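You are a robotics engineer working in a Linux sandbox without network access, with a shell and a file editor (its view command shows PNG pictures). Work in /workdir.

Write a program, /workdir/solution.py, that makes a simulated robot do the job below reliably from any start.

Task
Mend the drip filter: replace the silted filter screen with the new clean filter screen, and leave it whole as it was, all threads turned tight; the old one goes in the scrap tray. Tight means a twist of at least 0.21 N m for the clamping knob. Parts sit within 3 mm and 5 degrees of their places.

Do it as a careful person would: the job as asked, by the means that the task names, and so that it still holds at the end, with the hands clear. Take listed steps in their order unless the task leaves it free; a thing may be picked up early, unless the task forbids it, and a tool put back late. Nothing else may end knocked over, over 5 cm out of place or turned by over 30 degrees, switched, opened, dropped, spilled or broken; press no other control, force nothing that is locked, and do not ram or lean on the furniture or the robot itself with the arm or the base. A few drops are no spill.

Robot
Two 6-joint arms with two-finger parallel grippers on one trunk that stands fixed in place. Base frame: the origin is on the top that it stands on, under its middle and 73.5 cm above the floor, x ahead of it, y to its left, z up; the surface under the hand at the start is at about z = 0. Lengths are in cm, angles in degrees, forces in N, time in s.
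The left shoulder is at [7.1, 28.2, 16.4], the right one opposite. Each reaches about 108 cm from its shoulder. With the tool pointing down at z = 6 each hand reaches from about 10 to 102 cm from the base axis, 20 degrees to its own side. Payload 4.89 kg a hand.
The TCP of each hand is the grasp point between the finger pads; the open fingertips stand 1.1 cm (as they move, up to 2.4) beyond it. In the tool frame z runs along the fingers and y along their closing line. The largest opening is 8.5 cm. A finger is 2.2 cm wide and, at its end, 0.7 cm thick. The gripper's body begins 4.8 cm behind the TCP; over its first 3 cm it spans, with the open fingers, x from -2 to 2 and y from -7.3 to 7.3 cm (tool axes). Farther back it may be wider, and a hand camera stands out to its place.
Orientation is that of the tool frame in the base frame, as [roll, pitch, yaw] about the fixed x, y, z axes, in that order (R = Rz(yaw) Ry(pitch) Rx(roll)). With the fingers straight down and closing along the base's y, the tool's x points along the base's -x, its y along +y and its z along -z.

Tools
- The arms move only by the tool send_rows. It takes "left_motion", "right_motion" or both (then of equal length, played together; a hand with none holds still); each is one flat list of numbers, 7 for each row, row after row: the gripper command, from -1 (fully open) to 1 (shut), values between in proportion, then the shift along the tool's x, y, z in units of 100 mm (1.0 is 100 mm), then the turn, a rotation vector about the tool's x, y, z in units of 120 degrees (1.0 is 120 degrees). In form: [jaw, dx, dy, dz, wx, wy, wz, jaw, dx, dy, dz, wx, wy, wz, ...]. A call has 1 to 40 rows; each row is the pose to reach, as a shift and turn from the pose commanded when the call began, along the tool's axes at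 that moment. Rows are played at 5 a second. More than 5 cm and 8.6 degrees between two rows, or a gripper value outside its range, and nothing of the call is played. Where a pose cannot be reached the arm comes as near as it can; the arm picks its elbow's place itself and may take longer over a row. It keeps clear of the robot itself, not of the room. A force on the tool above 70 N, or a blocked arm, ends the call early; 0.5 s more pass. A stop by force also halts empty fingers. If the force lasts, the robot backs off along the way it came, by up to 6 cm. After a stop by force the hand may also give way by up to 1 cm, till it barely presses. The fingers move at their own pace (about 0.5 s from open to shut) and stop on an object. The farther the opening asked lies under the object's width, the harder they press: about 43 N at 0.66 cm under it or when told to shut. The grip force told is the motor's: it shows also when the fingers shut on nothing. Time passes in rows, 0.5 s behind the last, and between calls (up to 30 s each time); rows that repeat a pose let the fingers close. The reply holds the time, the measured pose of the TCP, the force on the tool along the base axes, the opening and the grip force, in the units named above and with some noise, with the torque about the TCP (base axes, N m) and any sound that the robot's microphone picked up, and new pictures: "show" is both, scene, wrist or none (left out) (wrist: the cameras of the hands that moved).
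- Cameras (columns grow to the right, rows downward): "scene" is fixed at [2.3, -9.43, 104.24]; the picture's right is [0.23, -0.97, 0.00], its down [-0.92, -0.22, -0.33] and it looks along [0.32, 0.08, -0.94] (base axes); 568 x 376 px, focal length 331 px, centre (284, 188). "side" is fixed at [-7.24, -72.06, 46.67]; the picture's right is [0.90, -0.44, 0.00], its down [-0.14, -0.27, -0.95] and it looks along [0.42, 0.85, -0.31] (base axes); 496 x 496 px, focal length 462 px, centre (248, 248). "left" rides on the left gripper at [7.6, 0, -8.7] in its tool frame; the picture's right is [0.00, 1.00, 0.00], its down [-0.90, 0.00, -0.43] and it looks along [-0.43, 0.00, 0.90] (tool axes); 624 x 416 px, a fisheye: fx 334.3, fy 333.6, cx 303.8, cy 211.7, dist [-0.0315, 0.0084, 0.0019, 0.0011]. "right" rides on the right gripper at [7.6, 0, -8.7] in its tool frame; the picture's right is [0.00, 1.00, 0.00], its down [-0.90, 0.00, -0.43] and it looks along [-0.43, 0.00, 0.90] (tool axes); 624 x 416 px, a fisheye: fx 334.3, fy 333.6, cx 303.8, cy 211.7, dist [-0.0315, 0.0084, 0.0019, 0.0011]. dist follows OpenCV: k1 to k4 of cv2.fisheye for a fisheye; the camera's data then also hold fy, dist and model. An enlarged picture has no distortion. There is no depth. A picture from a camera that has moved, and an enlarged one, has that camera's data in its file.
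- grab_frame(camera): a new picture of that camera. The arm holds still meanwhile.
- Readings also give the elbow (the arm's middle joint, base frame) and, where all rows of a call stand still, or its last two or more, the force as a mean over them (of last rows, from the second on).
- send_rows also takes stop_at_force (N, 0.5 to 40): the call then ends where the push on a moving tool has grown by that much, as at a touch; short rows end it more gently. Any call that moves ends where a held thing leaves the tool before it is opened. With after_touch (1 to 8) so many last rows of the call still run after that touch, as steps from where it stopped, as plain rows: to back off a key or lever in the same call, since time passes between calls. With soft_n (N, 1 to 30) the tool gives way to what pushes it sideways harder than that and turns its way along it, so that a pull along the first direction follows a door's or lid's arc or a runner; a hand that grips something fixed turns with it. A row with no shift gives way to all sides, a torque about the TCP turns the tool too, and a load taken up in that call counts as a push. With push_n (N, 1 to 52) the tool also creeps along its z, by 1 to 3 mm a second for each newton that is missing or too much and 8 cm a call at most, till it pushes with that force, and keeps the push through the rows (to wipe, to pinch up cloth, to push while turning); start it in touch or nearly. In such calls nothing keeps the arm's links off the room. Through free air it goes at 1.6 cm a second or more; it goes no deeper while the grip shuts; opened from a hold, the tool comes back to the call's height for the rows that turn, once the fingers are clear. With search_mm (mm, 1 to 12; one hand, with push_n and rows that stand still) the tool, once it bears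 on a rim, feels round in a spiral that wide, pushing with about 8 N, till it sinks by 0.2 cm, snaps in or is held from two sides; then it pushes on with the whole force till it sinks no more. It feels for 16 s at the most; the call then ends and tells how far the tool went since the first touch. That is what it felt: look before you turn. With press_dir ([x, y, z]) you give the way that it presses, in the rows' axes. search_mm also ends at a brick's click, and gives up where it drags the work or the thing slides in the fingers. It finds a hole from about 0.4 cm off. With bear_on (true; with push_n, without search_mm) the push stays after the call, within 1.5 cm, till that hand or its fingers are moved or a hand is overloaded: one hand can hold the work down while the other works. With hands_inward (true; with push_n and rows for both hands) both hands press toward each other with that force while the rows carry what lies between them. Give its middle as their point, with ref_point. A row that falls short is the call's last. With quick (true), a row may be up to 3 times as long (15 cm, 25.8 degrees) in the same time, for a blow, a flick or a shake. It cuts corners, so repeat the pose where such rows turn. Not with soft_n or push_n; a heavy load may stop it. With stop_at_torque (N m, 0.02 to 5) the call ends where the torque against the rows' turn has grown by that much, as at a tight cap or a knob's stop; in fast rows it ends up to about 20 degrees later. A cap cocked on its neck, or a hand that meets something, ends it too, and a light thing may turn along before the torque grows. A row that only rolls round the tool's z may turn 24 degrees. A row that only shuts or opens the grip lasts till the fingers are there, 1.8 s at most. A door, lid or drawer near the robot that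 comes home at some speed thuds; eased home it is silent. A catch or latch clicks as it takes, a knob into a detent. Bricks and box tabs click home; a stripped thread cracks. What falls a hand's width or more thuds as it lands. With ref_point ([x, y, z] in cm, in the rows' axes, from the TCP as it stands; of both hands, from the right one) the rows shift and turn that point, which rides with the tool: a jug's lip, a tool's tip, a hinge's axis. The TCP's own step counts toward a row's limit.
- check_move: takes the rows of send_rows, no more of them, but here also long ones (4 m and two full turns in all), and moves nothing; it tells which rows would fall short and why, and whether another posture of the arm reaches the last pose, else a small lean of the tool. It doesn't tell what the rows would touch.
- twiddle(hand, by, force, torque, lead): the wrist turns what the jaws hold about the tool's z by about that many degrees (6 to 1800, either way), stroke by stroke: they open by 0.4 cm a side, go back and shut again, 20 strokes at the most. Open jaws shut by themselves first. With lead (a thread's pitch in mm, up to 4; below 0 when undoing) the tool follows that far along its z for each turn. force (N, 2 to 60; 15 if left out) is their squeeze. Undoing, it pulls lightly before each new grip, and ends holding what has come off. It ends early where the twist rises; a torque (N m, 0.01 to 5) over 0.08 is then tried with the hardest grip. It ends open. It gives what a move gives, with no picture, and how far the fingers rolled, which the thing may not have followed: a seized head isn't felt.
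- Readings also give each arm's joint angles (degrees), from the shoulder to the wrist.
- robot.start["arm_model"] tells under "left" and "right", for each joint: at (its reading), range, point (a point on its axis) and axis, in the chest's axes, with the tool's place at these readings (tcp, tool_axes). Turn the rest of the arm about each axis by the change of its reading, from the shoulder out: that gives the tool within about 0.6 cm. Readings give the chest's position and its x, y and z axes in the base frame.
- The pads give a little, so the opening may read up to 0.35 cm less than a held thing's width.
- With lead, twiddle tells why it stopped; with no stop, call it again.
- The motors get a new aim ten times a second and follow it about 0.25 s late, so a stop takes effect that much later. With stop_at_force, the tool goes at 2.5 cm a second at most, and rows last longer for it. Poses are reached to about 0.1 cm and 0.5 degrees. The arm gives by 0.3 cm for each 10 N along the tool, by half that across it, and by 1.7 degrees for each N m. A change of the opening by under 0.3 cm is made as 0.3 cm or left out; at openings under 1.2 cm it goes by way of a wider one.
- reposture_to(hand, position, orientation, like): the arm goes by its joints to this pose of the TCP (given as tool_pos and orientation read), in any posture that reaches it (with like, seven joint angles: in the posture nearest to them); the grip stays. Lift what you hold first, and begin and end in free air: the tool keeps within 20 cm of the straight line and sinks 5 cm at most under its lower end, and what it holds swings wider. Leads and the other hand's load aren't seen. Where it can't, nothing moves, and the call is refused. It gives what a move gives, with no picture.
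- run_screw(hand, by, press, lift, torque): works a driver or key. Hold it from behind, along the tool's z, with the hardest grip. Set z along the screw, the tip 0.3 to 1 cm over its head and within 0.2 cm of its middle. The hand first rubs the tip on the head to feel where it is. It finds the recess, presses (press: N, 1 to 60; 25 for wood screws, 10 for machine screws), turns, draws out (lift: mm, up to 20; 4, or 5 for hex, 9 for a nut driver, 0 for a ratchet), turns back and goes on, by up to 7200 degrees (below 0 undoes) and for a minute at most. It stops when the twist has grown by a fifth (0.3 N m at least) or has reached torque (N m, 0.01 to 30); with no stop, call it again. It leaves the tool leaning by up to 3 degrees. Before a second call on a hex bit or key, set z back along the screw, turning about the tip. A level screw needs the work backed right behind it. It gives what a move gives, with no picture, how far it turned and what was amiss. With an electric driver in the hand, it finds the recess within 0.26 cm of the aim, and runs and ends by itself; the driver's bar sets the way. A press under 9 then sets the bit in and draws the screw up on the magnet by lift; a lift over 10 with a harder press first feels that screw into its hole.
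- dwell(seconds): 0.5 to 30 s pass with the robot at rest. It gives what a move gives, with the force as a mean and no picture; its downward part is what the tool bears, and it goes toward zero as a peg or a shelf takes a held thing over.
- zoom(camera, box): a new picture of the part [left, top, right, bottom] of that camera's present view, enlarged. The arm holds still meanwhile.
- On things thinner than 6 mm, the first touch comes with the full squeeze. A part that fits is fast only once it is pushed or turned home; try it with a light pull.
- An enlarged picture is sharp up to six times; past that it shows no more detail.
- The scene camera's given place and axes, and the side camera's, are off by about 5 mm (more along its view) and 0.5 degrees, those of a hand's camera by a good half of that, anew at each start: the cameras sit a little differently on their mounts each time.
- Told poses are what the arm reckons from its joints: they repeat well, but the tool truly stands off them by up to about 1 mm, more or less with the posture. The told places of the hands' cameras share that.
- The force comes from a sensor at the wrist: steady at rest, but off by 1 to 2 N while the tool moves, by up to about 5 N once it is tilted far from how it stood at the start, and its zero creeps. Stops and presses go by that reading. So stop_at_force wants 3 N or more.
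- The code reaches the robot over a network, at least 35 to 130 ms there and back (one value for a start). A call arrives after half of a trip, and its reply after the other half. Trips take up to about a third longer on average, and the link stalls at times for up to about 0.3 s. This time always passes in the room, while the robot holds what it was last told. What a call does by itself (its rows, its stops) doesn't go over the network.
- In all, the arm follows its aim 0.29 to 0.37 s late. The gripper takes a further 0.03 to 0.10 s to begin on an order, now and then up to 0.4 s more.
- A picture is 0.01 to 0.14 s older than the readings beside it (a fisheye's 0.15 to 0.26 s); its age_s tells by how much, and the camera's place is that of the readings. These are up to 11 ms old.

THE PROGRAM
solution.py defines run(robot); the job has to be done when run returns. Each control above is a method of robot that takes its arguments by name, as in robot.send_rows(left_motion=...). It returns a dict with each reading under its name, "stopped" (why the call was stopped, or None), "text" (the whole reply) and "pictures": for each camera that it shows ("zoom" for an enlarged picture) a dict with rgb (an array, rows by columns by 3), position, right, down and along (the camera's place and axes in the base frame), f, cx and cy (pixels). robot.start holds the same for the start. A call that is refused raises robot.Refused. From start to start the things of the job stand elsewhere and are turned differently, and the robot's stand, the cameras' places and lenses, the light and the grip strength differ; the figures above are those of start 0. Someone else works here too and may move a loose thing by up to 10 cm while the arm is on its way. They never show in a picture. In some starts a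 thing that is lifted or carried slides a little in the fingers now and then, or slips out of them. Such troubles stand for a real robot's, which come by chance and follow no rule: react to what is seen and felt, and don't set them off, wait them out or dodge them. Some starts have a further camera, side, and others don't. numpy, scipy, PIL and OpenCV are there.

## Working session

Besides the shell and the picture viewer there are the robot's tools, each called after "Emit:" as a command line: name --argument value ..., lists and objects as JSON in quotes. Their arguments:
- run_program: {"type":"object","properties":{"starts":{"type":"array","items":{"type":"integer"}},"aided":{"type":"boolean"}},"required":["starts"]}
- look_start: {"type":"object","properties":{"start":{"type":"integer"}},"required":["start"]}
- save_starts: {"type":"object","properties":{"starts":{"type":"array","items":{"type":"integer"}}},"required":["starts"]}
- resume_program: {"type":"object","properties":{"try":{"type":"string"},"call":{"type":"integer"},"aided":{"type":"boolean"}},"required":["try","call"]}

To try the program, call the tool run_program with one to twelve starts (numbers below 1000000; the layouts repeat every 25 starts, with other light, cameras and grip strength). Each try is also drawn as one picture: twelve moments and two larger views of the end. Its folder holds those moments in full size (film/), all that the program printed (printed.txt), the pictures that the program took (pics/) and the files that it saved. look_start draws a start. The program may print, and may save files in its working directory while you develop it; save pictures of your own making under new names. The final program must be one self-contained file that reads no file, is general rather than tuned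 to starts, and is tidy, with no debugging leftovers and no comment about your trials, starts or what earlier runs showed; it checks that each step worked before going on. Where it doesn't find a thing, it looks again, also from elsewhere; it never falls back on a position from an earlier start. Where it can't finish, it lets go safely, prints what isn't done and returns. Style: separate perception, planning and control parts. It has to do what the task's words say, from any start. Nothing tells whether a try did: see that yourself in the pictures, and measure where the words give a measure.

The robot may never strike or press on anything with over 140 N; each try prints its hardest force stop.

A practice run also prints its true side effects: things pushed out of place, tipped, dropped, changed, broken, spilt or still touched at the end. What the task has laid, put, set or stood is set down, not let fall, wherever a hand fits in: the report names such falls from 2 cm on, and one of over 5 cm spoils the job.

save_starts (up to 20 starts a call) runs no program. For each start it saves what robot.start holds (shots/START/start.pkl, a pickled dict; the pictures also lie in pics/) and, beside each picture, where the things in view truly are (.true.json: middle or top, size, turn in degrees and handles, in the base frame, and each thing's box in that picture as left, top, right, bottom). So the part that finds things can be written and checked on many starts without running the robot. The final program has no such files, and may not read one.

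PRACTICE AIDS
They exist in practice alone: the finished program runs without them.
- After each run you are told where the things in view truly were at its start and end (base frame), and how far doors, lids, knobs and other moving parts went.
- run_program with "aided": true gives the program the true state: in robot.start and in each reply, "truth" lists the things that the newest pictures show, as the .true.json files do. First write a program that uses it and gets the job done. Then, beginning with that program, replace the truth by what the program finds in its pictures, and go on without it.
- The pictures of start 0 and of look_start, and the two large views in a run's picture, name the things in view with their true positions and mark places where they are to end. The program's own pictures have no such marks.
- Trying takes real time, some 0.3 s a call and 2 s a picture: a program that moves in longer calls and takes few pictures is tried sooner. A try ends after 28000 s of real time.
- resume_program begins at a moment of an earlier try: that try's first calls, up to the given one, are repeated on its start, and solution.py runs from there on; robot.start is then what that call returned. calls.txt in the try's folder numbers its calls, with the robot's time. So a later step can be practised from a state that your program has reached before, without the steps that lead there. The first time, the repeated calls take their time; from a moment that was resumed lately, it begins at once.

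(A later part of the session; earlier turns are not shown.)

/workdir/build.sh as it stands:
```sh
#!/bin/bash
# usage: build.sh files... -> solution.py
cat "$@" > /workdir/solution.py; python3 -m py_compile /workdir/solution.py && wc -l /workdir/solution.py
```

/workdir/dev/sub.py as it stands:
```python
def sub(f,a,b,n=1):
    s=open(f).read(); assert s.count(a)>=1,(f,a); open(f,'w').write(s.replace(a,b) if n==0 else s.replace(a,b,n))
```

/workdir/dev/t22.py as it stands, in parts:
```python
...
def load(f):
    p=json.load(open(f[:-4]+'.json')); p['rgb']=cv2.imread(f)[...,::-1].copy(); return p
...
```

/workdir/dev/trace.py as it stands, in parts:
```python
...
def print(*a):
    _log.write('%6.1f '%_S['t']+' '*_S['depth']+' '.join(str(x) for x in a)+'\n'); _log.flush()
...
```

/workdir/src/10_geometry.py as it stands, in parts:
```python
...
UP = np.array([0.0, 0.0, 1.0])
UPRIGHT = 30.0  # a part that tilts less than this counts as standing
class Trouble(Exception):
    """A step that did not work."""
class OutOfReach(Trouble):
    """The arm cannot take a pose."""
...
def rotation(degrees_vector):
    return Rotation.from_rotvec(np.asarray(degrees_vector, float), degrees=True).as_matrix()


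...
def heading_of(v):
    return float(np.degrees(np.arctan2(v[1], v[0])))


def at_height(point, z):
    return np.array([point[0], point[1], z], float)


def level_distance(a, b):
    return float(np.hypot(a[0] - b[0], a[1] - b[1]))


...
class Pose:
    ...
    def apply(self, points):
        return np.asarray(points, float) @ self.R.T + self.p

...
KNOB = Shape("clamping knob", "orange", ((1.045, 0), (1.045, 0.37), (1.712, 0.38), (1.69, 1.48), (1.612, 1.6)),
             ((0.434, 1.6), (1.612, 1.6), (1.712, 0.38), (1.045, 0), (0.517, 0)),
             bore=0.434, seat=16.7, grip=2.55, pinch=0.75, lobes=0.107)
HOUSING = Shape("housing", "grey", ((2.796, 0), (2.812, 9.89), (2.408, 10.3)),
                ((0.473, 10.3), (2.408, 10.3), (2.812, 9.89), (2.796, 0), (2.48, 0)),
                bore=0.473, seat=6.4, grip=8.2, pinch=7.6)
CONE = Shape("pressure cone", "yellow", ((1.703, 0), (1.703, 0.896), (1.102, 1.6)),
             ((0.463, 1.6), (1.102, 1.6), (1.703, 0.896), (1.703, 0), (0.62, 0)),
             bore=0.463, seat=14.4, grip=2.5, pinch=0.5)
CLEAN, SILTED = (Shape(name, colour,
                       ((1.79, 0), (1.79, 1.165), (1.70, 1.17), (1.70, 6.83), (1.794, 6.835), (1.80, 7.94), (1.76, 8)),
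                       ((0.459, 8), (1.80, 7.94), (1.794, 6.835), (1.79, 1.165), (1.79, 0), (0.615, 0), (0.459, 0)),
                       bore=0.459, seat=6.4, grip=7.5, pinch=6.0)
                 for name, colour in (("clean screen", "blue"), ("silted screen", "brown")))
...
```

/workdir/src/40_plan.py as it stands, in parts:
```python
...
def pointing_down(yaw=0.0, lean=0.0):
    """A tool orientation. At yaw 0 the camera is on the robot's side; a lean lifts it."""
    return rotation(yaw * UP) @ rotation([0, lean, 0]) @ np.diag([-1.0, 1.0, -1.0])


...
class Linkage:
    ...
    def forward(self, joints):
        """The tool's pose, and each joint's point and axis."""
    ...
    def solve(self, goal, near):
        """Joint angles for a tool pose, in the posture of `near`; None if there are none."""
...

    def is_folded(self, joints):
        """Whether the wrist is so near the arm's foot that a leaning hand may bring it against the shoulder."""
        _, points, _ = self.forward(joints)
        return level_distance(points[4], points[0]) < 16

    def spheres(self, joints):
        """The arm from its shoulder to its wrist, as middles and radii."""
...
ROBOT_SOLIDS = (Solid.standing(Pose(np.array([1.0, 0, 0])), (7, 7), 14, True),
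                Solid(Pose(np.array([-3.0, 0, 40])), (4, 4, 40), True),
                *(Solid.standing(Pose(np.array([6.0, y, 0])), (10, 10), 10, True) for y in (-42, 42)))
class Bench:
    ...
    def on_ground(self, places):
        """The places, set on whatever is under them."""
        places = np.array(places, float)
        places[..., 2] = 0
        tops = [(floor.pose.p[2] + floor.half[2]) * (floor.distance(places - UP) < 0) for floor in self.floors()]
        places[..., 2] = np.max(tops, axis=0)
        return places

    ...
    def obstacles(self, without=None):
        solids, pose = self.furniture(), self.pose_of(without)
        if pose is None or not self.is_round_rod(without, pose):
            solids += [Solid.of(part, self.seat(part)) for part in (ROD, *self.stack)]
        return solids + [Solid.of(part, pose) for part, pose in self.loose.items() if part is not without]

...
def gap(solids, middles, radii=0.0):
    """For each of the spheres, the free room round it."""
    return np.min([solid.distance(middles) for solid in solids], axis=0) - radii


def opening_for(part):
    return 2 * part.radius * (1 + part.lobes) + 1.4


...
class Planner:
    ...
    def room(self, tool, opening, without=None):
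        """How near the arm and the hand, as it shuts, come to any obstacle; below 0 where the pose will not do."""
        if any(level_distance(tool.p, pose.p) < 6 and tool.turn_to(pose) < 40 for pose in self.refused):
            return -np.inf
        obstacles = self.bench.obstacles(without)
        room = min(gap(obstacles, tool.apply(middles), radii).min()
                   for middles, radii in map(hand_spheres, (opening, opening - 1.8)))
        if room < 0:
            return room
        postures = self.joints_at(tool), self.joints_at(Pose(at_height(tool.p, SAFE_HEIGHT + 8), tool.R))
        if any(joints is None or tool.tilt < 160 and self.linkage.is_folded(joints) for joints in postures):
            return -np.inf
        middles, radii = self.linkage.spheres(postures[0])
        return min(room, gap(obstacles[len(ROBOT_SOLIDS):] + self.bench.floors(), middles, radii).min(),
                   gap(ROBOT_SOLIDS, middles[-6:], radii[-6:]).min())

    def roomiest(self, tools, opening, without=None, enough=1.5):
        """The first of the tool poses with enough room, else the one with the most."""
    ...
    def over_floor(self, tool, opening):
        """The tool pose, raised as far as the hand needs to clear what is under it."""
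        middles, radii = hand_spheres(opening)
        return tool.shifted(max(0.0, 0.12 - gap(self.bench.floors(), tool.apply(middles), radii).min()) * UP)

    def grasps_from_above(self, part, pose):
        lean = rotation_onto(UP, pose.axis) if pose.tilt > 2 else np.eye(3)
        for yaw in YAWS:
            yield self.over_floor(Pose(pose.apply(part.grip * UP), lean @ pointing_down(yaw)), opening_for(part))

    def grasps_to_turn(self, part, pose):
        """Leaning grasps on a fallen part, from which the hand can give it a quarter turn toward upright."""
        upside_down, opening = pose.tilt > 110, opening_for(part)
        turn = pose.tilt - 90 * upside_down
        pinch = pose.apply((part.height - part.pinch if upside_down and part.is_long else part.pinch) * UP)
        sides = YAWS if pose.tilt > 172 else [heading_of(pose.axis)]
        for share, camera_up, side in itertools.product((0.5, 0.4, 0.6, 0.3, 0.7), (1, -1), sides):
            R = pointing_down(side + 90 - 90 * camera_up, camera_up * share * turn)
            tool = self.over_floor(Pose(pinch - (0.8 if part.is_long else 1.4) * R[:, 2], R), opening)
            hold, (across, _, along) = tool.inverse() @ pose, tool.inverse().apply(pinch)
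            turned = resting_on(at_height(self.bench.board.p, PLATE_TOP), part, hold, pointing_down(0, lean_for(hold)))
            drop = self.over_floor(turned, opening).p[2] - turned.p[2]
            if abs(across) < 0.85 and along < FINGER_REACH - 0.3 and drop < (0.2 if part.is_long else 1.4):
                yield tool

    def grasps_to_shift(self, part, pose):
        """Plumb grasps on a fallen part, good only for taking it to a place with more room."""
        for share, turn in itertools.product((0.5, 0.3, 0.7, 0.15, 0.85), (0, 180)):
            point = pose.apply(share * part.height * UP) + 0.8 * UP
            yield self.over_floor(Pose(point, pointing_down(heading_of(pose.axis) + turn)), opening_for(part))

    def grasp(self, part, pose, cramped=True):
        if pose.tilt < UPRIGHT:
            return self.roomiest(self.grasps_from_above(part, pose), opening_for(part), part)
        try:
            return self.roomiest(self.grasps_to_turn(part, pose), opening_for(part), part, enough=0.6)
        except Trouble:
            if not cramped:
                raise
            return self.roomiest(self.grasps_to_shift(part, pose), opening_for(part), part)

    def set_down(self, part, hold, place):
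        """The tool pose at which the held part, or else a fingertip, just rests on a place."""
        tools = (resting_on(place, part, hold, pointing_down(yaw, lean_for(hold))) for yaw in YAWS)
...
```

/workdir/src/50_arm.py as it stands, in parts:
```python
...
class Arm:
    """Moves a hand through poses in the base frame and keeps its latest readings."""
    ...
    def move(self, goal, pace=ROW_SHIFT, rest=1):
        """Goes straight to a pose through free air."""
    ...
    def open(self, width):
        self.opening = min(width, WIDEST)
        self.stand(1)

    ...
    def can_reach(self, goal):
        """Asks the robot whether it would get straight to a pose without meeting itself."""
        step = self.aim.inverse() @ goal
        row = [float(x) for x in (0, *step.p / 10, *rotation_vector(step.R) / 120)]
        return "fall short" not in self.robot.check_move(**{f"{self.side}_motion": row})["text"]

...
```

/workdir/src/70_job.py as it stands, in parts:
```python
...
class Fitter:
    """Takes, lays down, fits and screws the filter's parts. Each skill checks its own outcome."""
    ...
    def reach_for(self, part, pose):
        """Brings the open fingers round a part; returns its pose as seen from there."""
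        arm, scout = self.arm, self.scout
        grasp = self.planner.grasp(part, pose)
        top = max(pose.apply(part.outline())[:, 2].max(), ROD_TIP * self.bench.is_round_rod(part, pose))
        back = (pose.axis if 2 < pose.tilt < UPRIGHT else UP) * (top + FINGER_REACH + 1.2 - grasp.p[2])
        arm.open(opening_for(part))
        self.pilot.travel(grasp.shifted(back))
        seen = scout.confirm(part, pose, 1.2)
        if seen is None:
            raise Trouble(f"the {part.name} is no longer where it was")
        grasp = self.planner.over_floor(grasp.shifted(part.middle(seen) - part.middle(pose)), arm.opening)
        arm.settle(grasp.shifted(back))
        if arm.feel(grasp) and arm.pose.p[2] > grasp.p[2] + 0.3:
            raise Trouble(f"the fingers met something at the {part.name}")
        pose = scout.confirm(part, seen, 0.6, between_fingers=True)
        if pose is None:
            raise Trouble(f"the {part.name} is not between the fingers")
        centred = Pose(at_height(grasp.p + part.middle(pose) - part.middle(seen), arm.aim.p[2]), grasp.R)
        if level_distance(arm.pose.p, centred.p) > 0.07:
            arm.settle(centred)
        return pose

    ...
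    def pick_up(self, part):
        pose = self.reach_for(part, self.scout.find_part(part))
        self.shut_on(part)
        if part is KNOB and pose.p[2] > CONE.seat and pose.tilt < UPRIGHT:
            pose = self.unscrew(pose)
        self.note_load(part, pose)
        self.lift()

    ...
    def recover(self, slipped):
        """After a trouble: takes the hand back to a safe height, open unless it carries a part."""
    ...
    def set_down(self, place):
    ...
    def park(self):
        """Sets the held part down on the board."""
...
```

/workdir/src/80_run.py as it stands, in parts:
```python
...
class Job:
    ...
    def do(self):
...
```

```bash
cd /workdir; cat > dev/x13.py <<'EOF'


def run(robot):
    np.set_printoptions(precision=1, suppress=True, linewidth=200)
    a = Arm(robot, "left")
    a.open(5.0)
    L = a.linkage
    print("range", L.range.tolist())
    print("points", L.points.round(1).tolist())
    base = L.points[0]
    for ang in (-70, -45, -20, 0, 20):
        u = rotation(ang * UP) @ np.array([1.0, 0, 0])
        a.move(Pose(at_height(base + 34 * u, 30), pointing_down(0)))
        for z in (2.4, 3.4, 6.0, 10.0):
            for lean in (0, 10):
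                R = rotation(np.cross(UP, u) * lean) @ pointing_down(0)
                lo, hi = 12.0, 34.0
                def ok(r):
                    return a.can_reach(Pose(at_height(base + r * u, z), R))
                if not ok(hi):
                    print(ang, z, lean, "not even far"); continue
                for _ in range(6):
                    mid = (lo + hi) / 2
                    if ok(mid): hi = mid
                    else: lo = mid
                g = Pose(at_height(base + hi * u, z), R)
                j = L.solve(g, a.joints)
                print(ang, z, lean, "r %.1f" % hi, j, j is not None and "wrist-foot %.1f" % level_distance(L.forward(j)[1][4], base))
EOF
./build.sh src/*.py dev/x13.py
```

```text
1869 /workdir/solution.py
```

Emit:
run_program --starts '[0]'

```text
start 0: the program ran to its end; ended at 28 s after 286 calls; force stops 0; side effects: none; picture: runs/048_start0/film.png
truly, at the start (base frame, cm): filter head middle [39.1, 14.5, 9.4], turned -86.0 degrees; clean filter screen middle [19.8, -7.5, 4.9], turned 162.0 degrees; filter housing middle [39.1, 14.5, 11.6], turned -86.0 degrees; clamping knob middle [39.1, 14.5, 17.5], turned -86.0 degrees; filter scrap top [33.1, -8.4, 1.3], turned 10.0 degrees; drip filter leaflet middle [64.4, -6.6, 13.3], turned -90.0 degrees; scrap tray middle [33.1, -8.4, 2.2], turned 10.0 degrees; filter parts board middle [35.1, 11.7, 0.5], turned -88.0 degrees
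truly, at the end (base frame, cm): filter head middle [39.1, 14.5, 9.4], turned -86.0 degrees; clean filter screen middle [19.8, -7.5, 4.9], turned 162.0 degrees; filter housing middle [39.1, 14.5, 11.6], turned -86.0 degrees; clamping knob middle [39.1, 14.5, 17.5], turned -86.0 degrees; filter scrap top [33.1, -8.4, 1.3], turned 10.0 degrees; drip filter leaflet middle [64.4, -6.6, 13.3], turned -90.0 degrees; basil seed tin lid middle [66.0, 59.2, 1.8], turned 95.0 degrees; basil seed tin middle [66.0, 59.2, 1.0], turned 95.0 degrees; scrap tray middle [33.1, -8.4, 2.2], turned 10.0 degrees
 -43.5   0.  151.3  99.7  96.   33.7] wrist-foot 8.1
-45 2.4 0 r 25.1 [ 12.7 -19.6   0.  159.2 139.6  90.   12.7] wrist-foot 11.2
-45 2.4 10 r 20.2 [ 11.8 -24.1   0.  158.7 126.2  95.5  12.2] wrist-foot 10.6
-45 3.4 0 r 24.4 [ 11.7 -24.4   0.  159.  134.6  90.   11.7] wrist-foot 10.4
-45 3.4 10 r 20.2 [ 11.7 -26.7   0.  157.7 122.6  95.5  12.1] wrist-foot 10.5
-45 6.0 0 r 23.0 [  9.3 -35.1   0.  157.5 122.3  90.    9.3] wrist-foot 8.7
-45 6.0 10 r 19.9 [ 11.2 -32.9   0.  155.  113.7  95.5  11.6] wrist-foot 10.2
-45 10.0 0 r 22.0 [  7.5 -44.3   0.  153.1 108.8  90.    7.5] wrist-foot 7.4
-45 10.0 10 r 18.9 [  9.5 -41.3   0.  150.8 101.3  95.8   9.9] wrist-foot 8.9
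-20 2.4 0 r 25.1 [-12.3 -19.6   0.  159.2 139.6  90.  -12.3] wrist-foot 11.2
-20 2.4 10 r 19.9 [-13.8 -25.2   0.  159.1 125.6  95.5 -13.4] wrist-foot 10.2
-20 3.4 0 r 24.4 [-13.3 -24.4   0.  159.  134.6  90.  -13.3] wrist-foot 10.4
-20 3.4 10 r 19.9 [-13.8 -27.8   0.  158.1 121.9  95.5 -13.4] wrist-foot 10.1
-20 6.0 0 r 22.7 [-16.3 -36.4   0.  157.8 121.4  90.  -16.3] wrist-foot 8.3
-20 6.0 10 r 19.6 [-14.3 -34.    0.  155.3 113.   95.6 -13.9] wrist-foot 9.7
-20 10.0 0 r 21.6 [-18.2 -45.5   0.  153.3 107.8  90.  -18.2] wrist-foot 7.0
-20 10.0 10 r 18.2 [-16.7 -43.5   0.  151.3  99.8  96.  -16.3] wrist-foot 8.1
0 2.4 0 r 25.1 [-32.3 -19.6   0.  159.2 139.6  90.  -32.3] wrist-foot 11.2
0 2.4 10 r 19.9 [-33.8 -25.2   0.  159.1 125.6  95.5 -33.4] wrist-foot 10.2
0 3.4 0 r 24.4 [-33.3 -24.4   0.  159.  134.6  90.  -33.3] wrist-foot 10.4
0 3.4 10 r 18.9 [-35.6 -31.4   0.  159.2 119.7  95.8 -35.1] wrist-foot 8.9
0 6.0 0 r 21.3 [-39.  -41.9   0.  159.  117.1  90.  -39. ] wrist-foot 6.6
0 6.0 10 r 17.2 [-38.8 -42.8   0.  157.5 106.9  96.3 -38.4] wrist-foot 6.8
0 10.0 0 r 19.9 [-42.1 -52.1   0.  154.4 102.3  90.  -42.1] wrist-foot 4.8
0 10.0 10 r 16.8 [-39.5 -48.3   0.  152.3  96.3  96.4 -39.1] wrist-foot 6.3
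20 2.4 0 r 25.4 [-51.8 -18.6   0.  158.7 140.1  90.  -51.8] wrist-foot 11.6
20 2.4 10 r 19.9 [-53.8 -25.2   0.  159.1 125.6  95.5 -53.4] wrist-foot 10.2
20 3.4 0 r 24.4 [-53.3 -24.4   0.  159.  134.6  90.  -53.3] wrist-foot 10.4
20 3.4 10 r 18.9 [-55.6 -31.4   0.  159.2 119.7  95.8 -55.1] wrist-foot 8.9
20 6.0 0 r 21.3 [-59.  -41.9   0.  159.  117.1  90.  -59. ] wrist-foot 6.6
20 6.0 10 r 17.8 [-57.4 -40.1   0.  156.9 108.9  96.1 -57. ] wrist-foot 7.6
20 10.0 0 r 20.2 [-61.2 -50.7   0.  154.2 103.5  90.  -61.2] wrist-foot 5.3
20 10.0 10 r 17.8 [-57.4 -44.7   0.  151.6  98.9  96.1 -57. ] wrist-foot 7.6
```

```bash
cd /workdir; head -12 runs/048_start0/printed.txt; head -30 runs/047_start830/printed.txt | cut -c1-250; cat src/30_things.py | head -70; cat dev/x6.py
```

```text
range [[-170.0, 170.0], [-95.0, 112.0], [0.0, 0.0], [2.0, 164.0], [-66.0, 273.0], [-170.0, 170.0], [-175.0, 175.0]]
points [[6.0, 42.0, 16.4], [7.1, 28.2, 16.4], [7.1, 28.2, 16.4], [-3.4, 40.6, 57.8], [35.3, 43.6, 63.4], [36.3, 31.0, 63.4], [46.3, 31.8, 53.4]]
-70 2.4 0 r 25.1 [ 37.7 -19.6   0.  159.2 139.6  90.   37.7] wrist-foot 11.2
-70 2.4 10 r 19.9 [ 36.2 -25.2   0.  159.1 125.5  95.5  36.6] wrist-foot 10.2
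-70 3.4 0 r 24.4 [ 36.7 -24.4   0.  159.  134.6  90.   36.7] wrist-foot 10.4
-70 3.4 10 r 18.9 [ 34.4 -31.4   0.  159.2 119.7  95.8  34.8] wrist-foot 8.9
-70 6.0 0 r 21.6 [ 31.7 -40.4   0.  158.7 118.2  90.   31.7] wrist-foot 7.0
-70 6.0 10 r 18.9 [ 34.5 -36.4   0.  156.  111.4  95.8  34.9] wrist-foot 8.9
-70 10.0 0 r 20.9 [ 30.3 -48.1   0.  153.8 105.7  90.   30.3] wrist-foot 6.1
-70 10.0 10 r 18.2 [ 33.3 -43.5   0.  151.3  99.7  96.   33.7] wrist-foot 8.1
-45 2.4 0 r 25.1 [ 12.7 -19.6   0.  159.2 139.6  90.   12.7] wrist-foot 11.2
-45 2.4 10 r 20.2 [ 11.8 -24.1   0.  158.7 126.2  95.5  12.2] wrist-foot 10.6
clock: 374.9
left_tool_pos: [29.74, 42.09, 6.08]
left_orientation: [-180.0, -0.1, 179.9]
left_contact_force: [0.4, 0.1, 0.1]
left_mean force: [0.45, 0.18, 0.25]
left_moment: [-0.02, 0.05, 0.03]
left_gripper_width: 4.79
left_finger_force: 0.2
left_joint angles: [-34.6, -32.5, 0.0, 156.5, 124.0, 90.0, -34.7]
left_elbow: [-12.41, 28.52, 52.2]
right_tool_pos: [19.4, -77.91, 62.14]
right_orientation: [-179.6, 0.5, 90.0]
right_contact_force: [0.3, -0.4, -0.2]
right_mean force: [0.33, -0.42, 0.05]
right_moment: [0.06, 0.01, 0.02]
right_gripper_width: 8.51
right_finger_force: 0.1
right_joint angles: [-89.8, -3.1, 0.0, 48.7, 46.1, 90.4, 0.2]
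right_elbow: [6.69, -39.7, 58.78]
left joints allow a turn about the tool's z of: [140.0, -210.0]
chest position: [-0.01, 0.02, 16.41]
chest axes: [[1.0, 0.0, 0.0], [0.0, 1.0, 0.0], [0.0, 0.0, 1.0]]
left hand would fall short: row 1 (row 1: the arm would meet the robot's body; short by 0.7 cm and 0.0 degrees; no clear posture reaches the last pose from here; it does with the tool turned by [-15.0, 0.0, 0.0] degrees about the base axes)
ROWS 8 {'stop_at_force': 4.0}
clock: 377.0
left_tool_pos: [29.84, 42.06, 3.93]
left_orientation: [-180.0, -0.1, 179.9]
left_contact_force: [0.4, 0.2, 0.4]
left_moment: [-0.03, 0.06, 0.0]
left_gripper_width: 4.79
# ======================================================================================
# Perception: the things on the bench
# ======================================================================================

BENCH = ((4.0, 64.0), (-48.0, 66.0))  # where things are looked for: the ranges of x and y


def grid(xs, ys, z=0.0):
    return np.array([(x, y, z) for x in xs for y in ys], float)


def bench_grid(step):
    return grid(*(np.arange(low, high, step) for low, high in BENCH))


def white_balance(view):
    """The gain that gives the board, the commonest warm colour in the middle of the bench, its known look."""
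    places = bench_grid(1.5)
    colours = sample(View(view.picture).balanced(), view.project(0.6 * places + 0.4 * places.mean(axis=0)))
    hue, saturation, _ = cv2.cvtColor(colours[None] / 255, cv2.COLOR_RGB2HSV)[0].T
    warm = colours[(hue > 20) & (hue < 60) & (saturation > 0.28)]
    return WOOD_RGB / np.median(warm, axis=0) if len(warm) > 200 else 1.0


def match_plan(view, plan, places, yaws):
    """Scores a plan of (colour, weight, points) at each place; returns the scores and best yaws."""
    scores = [sum(weight * sample(view.colour(colour), view.project(places[:, None] + turned)).mean(axis=1)
                  for colour, weight, points in plan for turned in [points @ rotation(yaw * UP).T])
              for yaw in yaws]
    return np.max(scores, axis=0), np.asarray(yaws)[np.argmax(scores, axis=0)]


def find_plan(view, plan, least):
    """Where a thing stands that looks the same after half a turn; None if it is not in view."""
    places = bench_grid(1.25)
    scores, yaws = match_plan(view, plan, places, np.arange(0, 180, 12))
    for step, turn in ((0.7, 2.0), (0.2, 0.6)):
        best = scores.argmax()
        places = places[best] + shift_grid([1, 0, 0], [0, 1, 0], 10 * step, step)
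        scores, yaws = match_plan(view, plan, places, yaws[best] + turn * np.arange(-7, 8))
    if scores.max() < least:
        return None
    near_best = scores > scores.max() - 0.01
    return Pose(places[near_best].mean(axis=0), rotation(yaws[near_best].mean() * UP))


def frame_of(half, z):
    """Points round a rectangle."""
    steps = np.linspace(-1, 1, 7)
    return np.concatenate([grid(steps * half[0], (-half[1], half[1]), z), grid((-half[0], half[0]), steps * half[1], z)])


def mirrored(values):
    return [sign * value for value in values for sign in (-1, 1)]


BOARD_PLAN = (
    ("wood", 1.0, np.concatenate([frame_of(BOARD_HALF - inset, BOARD_TOP) for inset in (0.3, 1.0, 3.0)])),
    ("wood", -1.0, np.concatenate([frame_of(BOARD_HALF + outset, BOARD_TOP) for outset in (0.3, 1.0, 3.0)])),
)
HEAD_PLAN = (
    ("blue", 0.4, grid(mirrored([COLLAR_PLACE - 0.6, COLLAR_PLACE, COLLAR_PLACE + 0.6]), (-1.1, 0, 1.1), PIPE_HEIGHT + 0.6)),
    ("pale", 0.6, grid(np.linspace(-9.8, 9.8, 9), mirrored([3.8, 4.9]), PLATE_TOP)),
    ("pale", -0.5, frame_of(PLATE_HALF + 0.9, BOARD_TOP)),
)
TRAY_PLAN = (
    ("red", 1.0, frame_of(TRAY_HALF - 0.6, TRAY_RIM)),
    ("red", -0.6, frame_of(TRAY_HALF + 0.7, TRAY_RIM)),
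)

def DEV(j):
    a,P=j.arm,j.pilot
    rng=np.random.default_rng(int(a.pose.p[0]*100+j.spare_arm.pose.p[1]*1000)%100000+SEED)
    lifts=dict(n=0); chosen={int(rng.choice([1,6])),int(rng.choice([3,4])),int(rng.choice([0,2,5,7]))}; print('DROPS at',chosen)
    seen=set(); lift=Fitter.lift
    def mylift(s):
        lift(s); part=P.load
        key=(part.name,SILTED not in j.bench.stack and part is not SILTED)
        if key in seen: return
        seen.add(key); lifts['n']+=1
        if lifts['n']-1 not in chosen: return
        goal=None
        for _ in range(200):
            place=np.array([rng.uniform(24,44),rng.uniform(-12,32),24 if part.is_long else 22.0])
            if gap(j.bench.obstacles(),at_height(place,4))<7: continue
            try: goal=P.planner.roomiest((Pose(place,pointing_down(y,rng.uniform(55,85) if part.is_long else 85)) for y in rng.permutation([0,30,-30,60,-60,90,-90])),6.0); break
            except Trouble: pass
        if goal is None: return
        P.travel(goal); a.open(8); j.robot.dwell(seconds=2); a.shut()
        print('FORCED DROP',part.name,a.pose.p)
        raise Slipped('forced')
    Fitter.lift=mylift
    j.do()
SEED=0
```

```bash
cd /workdir; ls shots | head -40 | tr '\n' ' '; ls shots/0; python3 - <<'EOF'
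import glob, json, numpy as np, collections
d=collections.defaultdict(list)
for f in glob.glob('shots/*/**/*scene*.true.json',recursive=True):
    t=json.load(open(f))
    t=t if isinstance(t,list) else t.get('things',t)
    for x in t:
        c=x.get('centre') or x.get('top') or x.get('middle')
        if c: d[x['name']].append(np.hypot(c[0]-6,c[1]-42))
for k,v in d.items(): print(k,len(v),np.round(sorted(v)[:5],1))
EOF
sed -n 95,213p src/10_geometry.py
```

```text
0 1 10 11 12 13 14 15 16 17 18 19 2 20 21 22 23 24 3 4 400 401 402 403 404 405 406 407 408 409 410 411 412 413 414 415 416 417 418 419 pics
start.pkl
filter head 145 [27.6 27.6 27.6 27.6 27.6]
clean filter screen 145 [40.6 40.7 40.7 40.7 40.7]
filter housing 145 [27.6 27.6 27.6 27.6 27.6]
clamping knob 145 [27.6 27.6 27.6 27.6 27.6]
filter scrap 145 [46.8 46.8 46.8 46.8 46.8]
scrap tray 127 [49.4 53.9 53.9 53.9 53.9]
drip filter leaflet 144 [67.8 67.8 67.8 67.8 67.8]
filter parts board 64 [35.9 35.9 35.9 36.1 37.6]
basil seed tin lid 43 [56.3 56.3 56.3 56.3 56.3]
basil seed tin 38 [56.3 56.3 56.3 56.3 61.2]
    def shifted(self, shift):
        return Pose(self.p + np.asarray(shift, float), self.R)

    def turned(self, matrix, about):
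        return Pose(about + matrix @ (self.p - about), matrix @ self.R)

    def toward(self, other, share):
        turn = rotation_vector(self.R.T @ other.R)
        return Pose(self.p + share * (other.p - self.p), self.R @ rotation(share * turn))

    def turn_to(self, other):
        return float(np.linalg.norm(rotation_vector(self.R.T @ other.R)))

    @property
    def axis(self):
        return self.R[:, 2]

    @property
    def tilt(self):
        return angle_between(self.axis, UP)


@dataclass(eq=False)
class Shape:
    """A round part. Its frame stands at the middle of its underside, z along its axis."""
    name: str
    colour: str
    profile: tuple      # its outside, as (radius, height) from the bottom up
    rims: tuple         # circular edges that show in pictures, as (radius, height)
    bore: float = 0.0
    seat: float = 0.0   # height of its underside when it is in its place
    grip: float = 0.0   # how far over its underside the TCP holds it from above
    pinch: float = 0.0  # how far over its underside it is pinched when it has fallen over
    lobes: float = 0.0  # relative depth of six lobes round the outside

    @property
    def height(self):
        return self.profile[-1][1]

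    @property
    def radius(self):
        return max(r for r, _ in self.profile)

    @property
    def is_long(self):
        return self.height > 2 * self.radius

    def middle(self, pose):
        return pose.apply([0, 0, self.height / 2])

    def top(self, pose):
        return pose.apply([0, 0, self.height])

    def posed(self, middle, axis, spin=0.0):
        R = rotation_onto(UP, unit(axis)) @ rotation(spin * UP)
        return Pose(np.asarray(middle, float) - R[:, 2] * self.height / 2, R)

    def flipped(self, pose):
        return pose.turned(rotation(180 * pose.R[:, 0]), self.middle(pose))

    def wall(self, heights):
        return np.interp(heights, [h for _, h in self.profile], [r for r, _ in self.profile])

    def lobed(self, radius, angles):
        return radius * (1 + self.lobes * np.cos(6 * angles) * (radius > self.radius / 1.5))

    def ring(self, radius, height, angles):
        r = self.lobed(radius, angles)
        return np.stack([r * np.cos(angles), r * np.sin(angles), height + 0 * angles], axis=1)

    def outline(self, count=24):
        angles = np.linspace(0, 2 * np.pi, count, endpoint=False)
        return np.concatenate([self.ring(r, h, angles) for r, h in self.profile])

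    def edges(self, eye, count=72):
        """Points on the rims, and on the flanks if the eye looks from the side; and the edges' directions."""
        angles = (np.arange(count) + 0.5) * 2 * np.pi / count
        points = np.concatenate([self.ring(r, h, angles) for r, h in self.rims])
        directions = unit(np.concatenate([self.ring(r, h, angles + 0.01) for r, h in self.rims]) - points)
        off_axis = np.hypot(eye[0], eye[1])
        if self.lobes or off_axis < max(abs(eye[2] - self.height / 2), 2 * self.radius):
            return points, directions
        heights = np.repeat(np.linspace(0.1, self.height - 0.1, int(5 * self.height)), 2)
        grazing = np.arctan2(eye[1], eye[0]) + np.resize([-1, 1], len(heights)) * np.arccos(self.radius / off_axis)
        flanks, ahead = (self.ring(self.wall(h), h, grazing) for h in (heights, heights + 0.01))
        return np.concatenate([points, flanks]), np.concatenate([directions, unit(ahead - flanks)])

    def contains(self, points, skin=0.015):
        r, h = np.hypot(points[..., 0], points[..., 1]), points[..., 2]
        wall = self.lobed(self.wall(h), np.arctan2(points[..., 1], points[..., 0])) if self.lobes else self.wall(h)
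        return (h > skin) & (h < self.height - skin) & (r < wall - skin) & (r > self.bore + skin)


KNOB = Shape("clamping knob", "orange", ((1.045, 0), (1.045, 0.37), (1.712, 0.38), (1.69, 1.48), (1.612, 1.6)),
             ((0.434, 1.6), (1.612, 1.6), (1.712, 0.38), (1.045, 0), (0.517, 0)),
             bore=0.434, seat=16.7, grip=2.55, pinch=0.75, lobes=0.107)
HOUSING = Shape("housing", "grey", ((2.796, 0), (2.812, 9.89), (2.408, 10.3)),
                ((0.473, 10.3), (2.408, 10.3), (2.812, 9.89), (2.796, 0), (2.48, 0)),
                bore=0.473, seat=6.4, grip=8.2, pinch=7.6)
CONE = Shape("pressure cone", "yellow", ((1.703, 0), (1.703, 0.896), (1.102, 1.6)),
             ((0.463, 1.6), (1.102, 1.6), (1.703, 0.896), (1.703, 0), (0.62, 0)),
             bore=0.463, seat=14.4, grip=2.5, pinch=0.5)
CLEAN, SILTED = (Shape(name, colour,
                       ((1.79, 0), (1.79, 1.165), (1.70, 1.17), (1.70, 6.83), (1.794, 6.835), (1.80, 7.94), (1.76, 8)),
                       ((0.459, 8), (1.80, 7.94), (1.794, 6.835), (1.79, 1.165), (1.79, 0), (0.615, 0), (0.459, 0)),
                       bore=0.459, seat=6.4, grip=7.5, pinch=6.0)
                 for name, colour in (("clean screen", "blue"), ("silted screen", "brown")))
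ROD = Shape("rod", "pale", ((0.39, 0), (0.39, 11.41), (0.30, 11.5)), ((0.30, 11.5), (0.39, 11.41)), seat=6.4)
CUP = Shape("cup of the filter head", "grey", ((3.4, 0), (3.4, 1.5)), ((3.4, 1.5), (2.95, 1.5)), bore=2.95, seat=6.4)
KNOB_BORE = replace(KNOB, rims=KNOB.rims[:1])

ROD_TIP = ROD.seat + ROD.height
PITCH = 0.125
BOARD_TOP, PLATE_TOP, TRAY_FLOOR, TRAY_RIM = 0.9, 1.4, 1.3, 3.4
BOARD_HALF, PLATE_HALF, TRAY_HALF = np.array([43.0, 17.0]), np.array([10.5, 5.5]), np.array([6.5, 5.5])
PIPE_HEIGHT, PIPE_REACH, COLLAR_PLACE, COLLAR_RADIUS = 4.3, 11.4, 7.2, 1.7
LEAFLET_WIDTH = 42.0
```

```bash
cd /workdir; cp -r src src_bak4; python3 - <<'EOF'
exec(open('dev/sub.py').read())
f='src/40_plan.py'
sub(f,'''    def is_folded(self, joints):
        """Whether the wrist is so near the arm's foot that a leaning hand may bring it against the shoulder."""
        _, points, _ = self.forward(joints)
        return level_distance(points[4], points[0]) < 16
''','''    def is_folded(self, joints):
        """Whether the arm is drawn in so far that it may meet itself; a low or leaning hand needs more room."""
        tool, points, _ = self.forward(joints)
        least = 16.0 if tool.tilt < 160 else 9.5 if tool.p[2] < 13 else 0.0
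        return joints[3] > 157.5 or level_distance(points[4], points[0]) < least
''')
sub(f,'''if any(joints is None or tool.tilt < 160 and self.linkage.is_folded(joints) for joints in postures):''',
'''if any(joints is None or self.linkage.is_folded(joints) for joints in postures):''')
sub(f,'''    def grasps_to_turn(self, part, pose):
''','''    def leaning_grasp(self, part, point, R):
        return self.over_floor(Pose(point - (0.8 if part.is_long else 1.4) * R[:, 2], R), opening_for(part))

    def grasps_to_fetch(self, part, pose):
        """Leaning grasps on a standing part that is too near the arm's foot for a plumb hand."""
        outward = heading_of(pose.p - self.linkage.points[0])
        for turn in (0, 20, -20, 40, -40):
            yield self.leaning_grasp(part, pose.apply(part.pinch * UP), pointing_down(outward + turn, 28))

    def grasps_to_turn(self, part, pose):
''')
sub(f,'''            R = pointing_down(side + 90 - 90 * camera_up, camera_up * share * turn)
            tool = self.over_floor(Pose(pinch - (0.8 if part.is_long else 1.4) * R[:, 2], R), opening)
''','''            tool = self.leaning_grasp(part, pinch, pointing_down(side + 90 - 90 * camera_up, camera_up * share * turn))
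''')
sub(f,'''    def grasp(self, part, pose, cramped=True):
        if pose.tilt < UPRIGHT:
            return self.roomiest(self.grasps_from_above(part, pose), opening_for(part), part)
        try:
            return self.roomiest(self.grasps_to_turn(part, pose), opening_for(part), part, enough=0.6)
        except Trouble:
            if not cramped:
                raise
            return self.roomiest(self.grasps_to_shift(part, pose), opening_for(part), part)
''','''    def grasp(self, part, pose, cramped=True):
        """A grasp to work with; failing that, and if `cramped` allows it, one to take the part elsewhere."""
        stands, opening = pose.tilt < UPRIGHT, opening_for(part)
        try:
            if stands:
                return self.roomiest(self.grasps_from_above(part, pose), opening, part)
            return self.roomiest(self.grasps_to_turn(part, pose), opening, part, enough=0.6)
        except Trouble:
            if not cramped:
                raise
            return self.roomiest((self.grasps_to_fetch if stands else self.grasps_to_shift)(part, pose), opening, part)
''')
f='src/70_job.py'
sub(f,'''        if arm.feel(grasp) and arm.pose.p[2] > grasp.p[2] + 0.3:
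            raise Trouble(f"the fingers met something at the {part.name}")
''','''        touched = arm.feel(grasp)
        if arm.pose.p[2] > grasp.p[2] + 0.3:
            raise Trouble(f"the fingers met something at the {part.name}") if touched else OutOfReach(grasp)
''')
EOF
cat > dev/x14.py <<'EOF'


# ---- dev: parked parts are carried next to the arm's foot
def DEV(j):
    import builtins
    a,P,F,B=j.arm,j.pilot,j.fitter,j.bench
    rng=np.random.default_rng(int(abs(a.pose.p[0]*100+j.spare_arm.pose.p[1]*1000))%100000)
    chosen=[[KNOB,CLEAN],[HOUSING],[CONE,CLEAN],[CONE,HOUSING],[KNOB,CONE]][rng.integers(5)]
    base=a.linkage.points[0]
    def relocate(part):
        for _ in range(400):
            r=rng.uniform(18.5,24.5); h=rng.uniform(-75,10)
            place=B.on_ground(at_height(base,0)+rotation(h*UP)@[r,0,0])
            ring=B.on_ground(place+np.array([rotation(t*UP)@[4,0,0] for t in range(0,360,30)]))
            if np.ptp(ring[:,2])>0 or gap(B.obstacles(part)[len(ROBOT_SOLIDS):],place+2*UP)<7: continue
            try: P.planner.roomiest(P.planner.grasps_to_fetch(part,Pose(place)),opening_for(part),part); break
            except Trouble: pass
        else:
            builtins.print('no place'); return
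        g=P.planner.grasp
        P.planner.grasp=lambda p,pose,c=True: P.planner.roomiest(P.planner.grasps_to_fetch(p,pose),opening_for(p),p)
        try:
            F.pick_up(part)
        finally: P.planner.grasp=g
        F.set_down(place)
        builtins.print('relocated',part.name,'r %.1f'%r,place.round(1)); print('RELOCATED',part.name,r)
    scrap=Fitter.scrap; st=dict(done=False)
    def myscrap(s):
        scrap(s)
        if not st['done']:
            st['done']=True
            for part in chosen:
                try: relocate(part)
                except Trouble as t:
                    builtins.print('harness trouble',t); j.recover(t)
                    if P.load: F.park()
    Fitter.scrap=myscrap
    feel=Arm.feel
    def myfeel(s,goal,*x,**k):
        t=feel(s,goal,*x,**k)
        if not t: print('feel gap %.2f'%(s.pose.p[2]-goal.p[2]))
        return t
    Arm.feel=myfeel
    j.do()
    for l in open('log.txt'):
        if any(w in l for w in('While','Not done','mended')): builtins.print(l.strip()[:150])
EOF
./build.sh src/*.py dev/trace.py dev/x14.py; awk 'length>125' src/*.py
```

```text
1959 /workdir/solution.py
```

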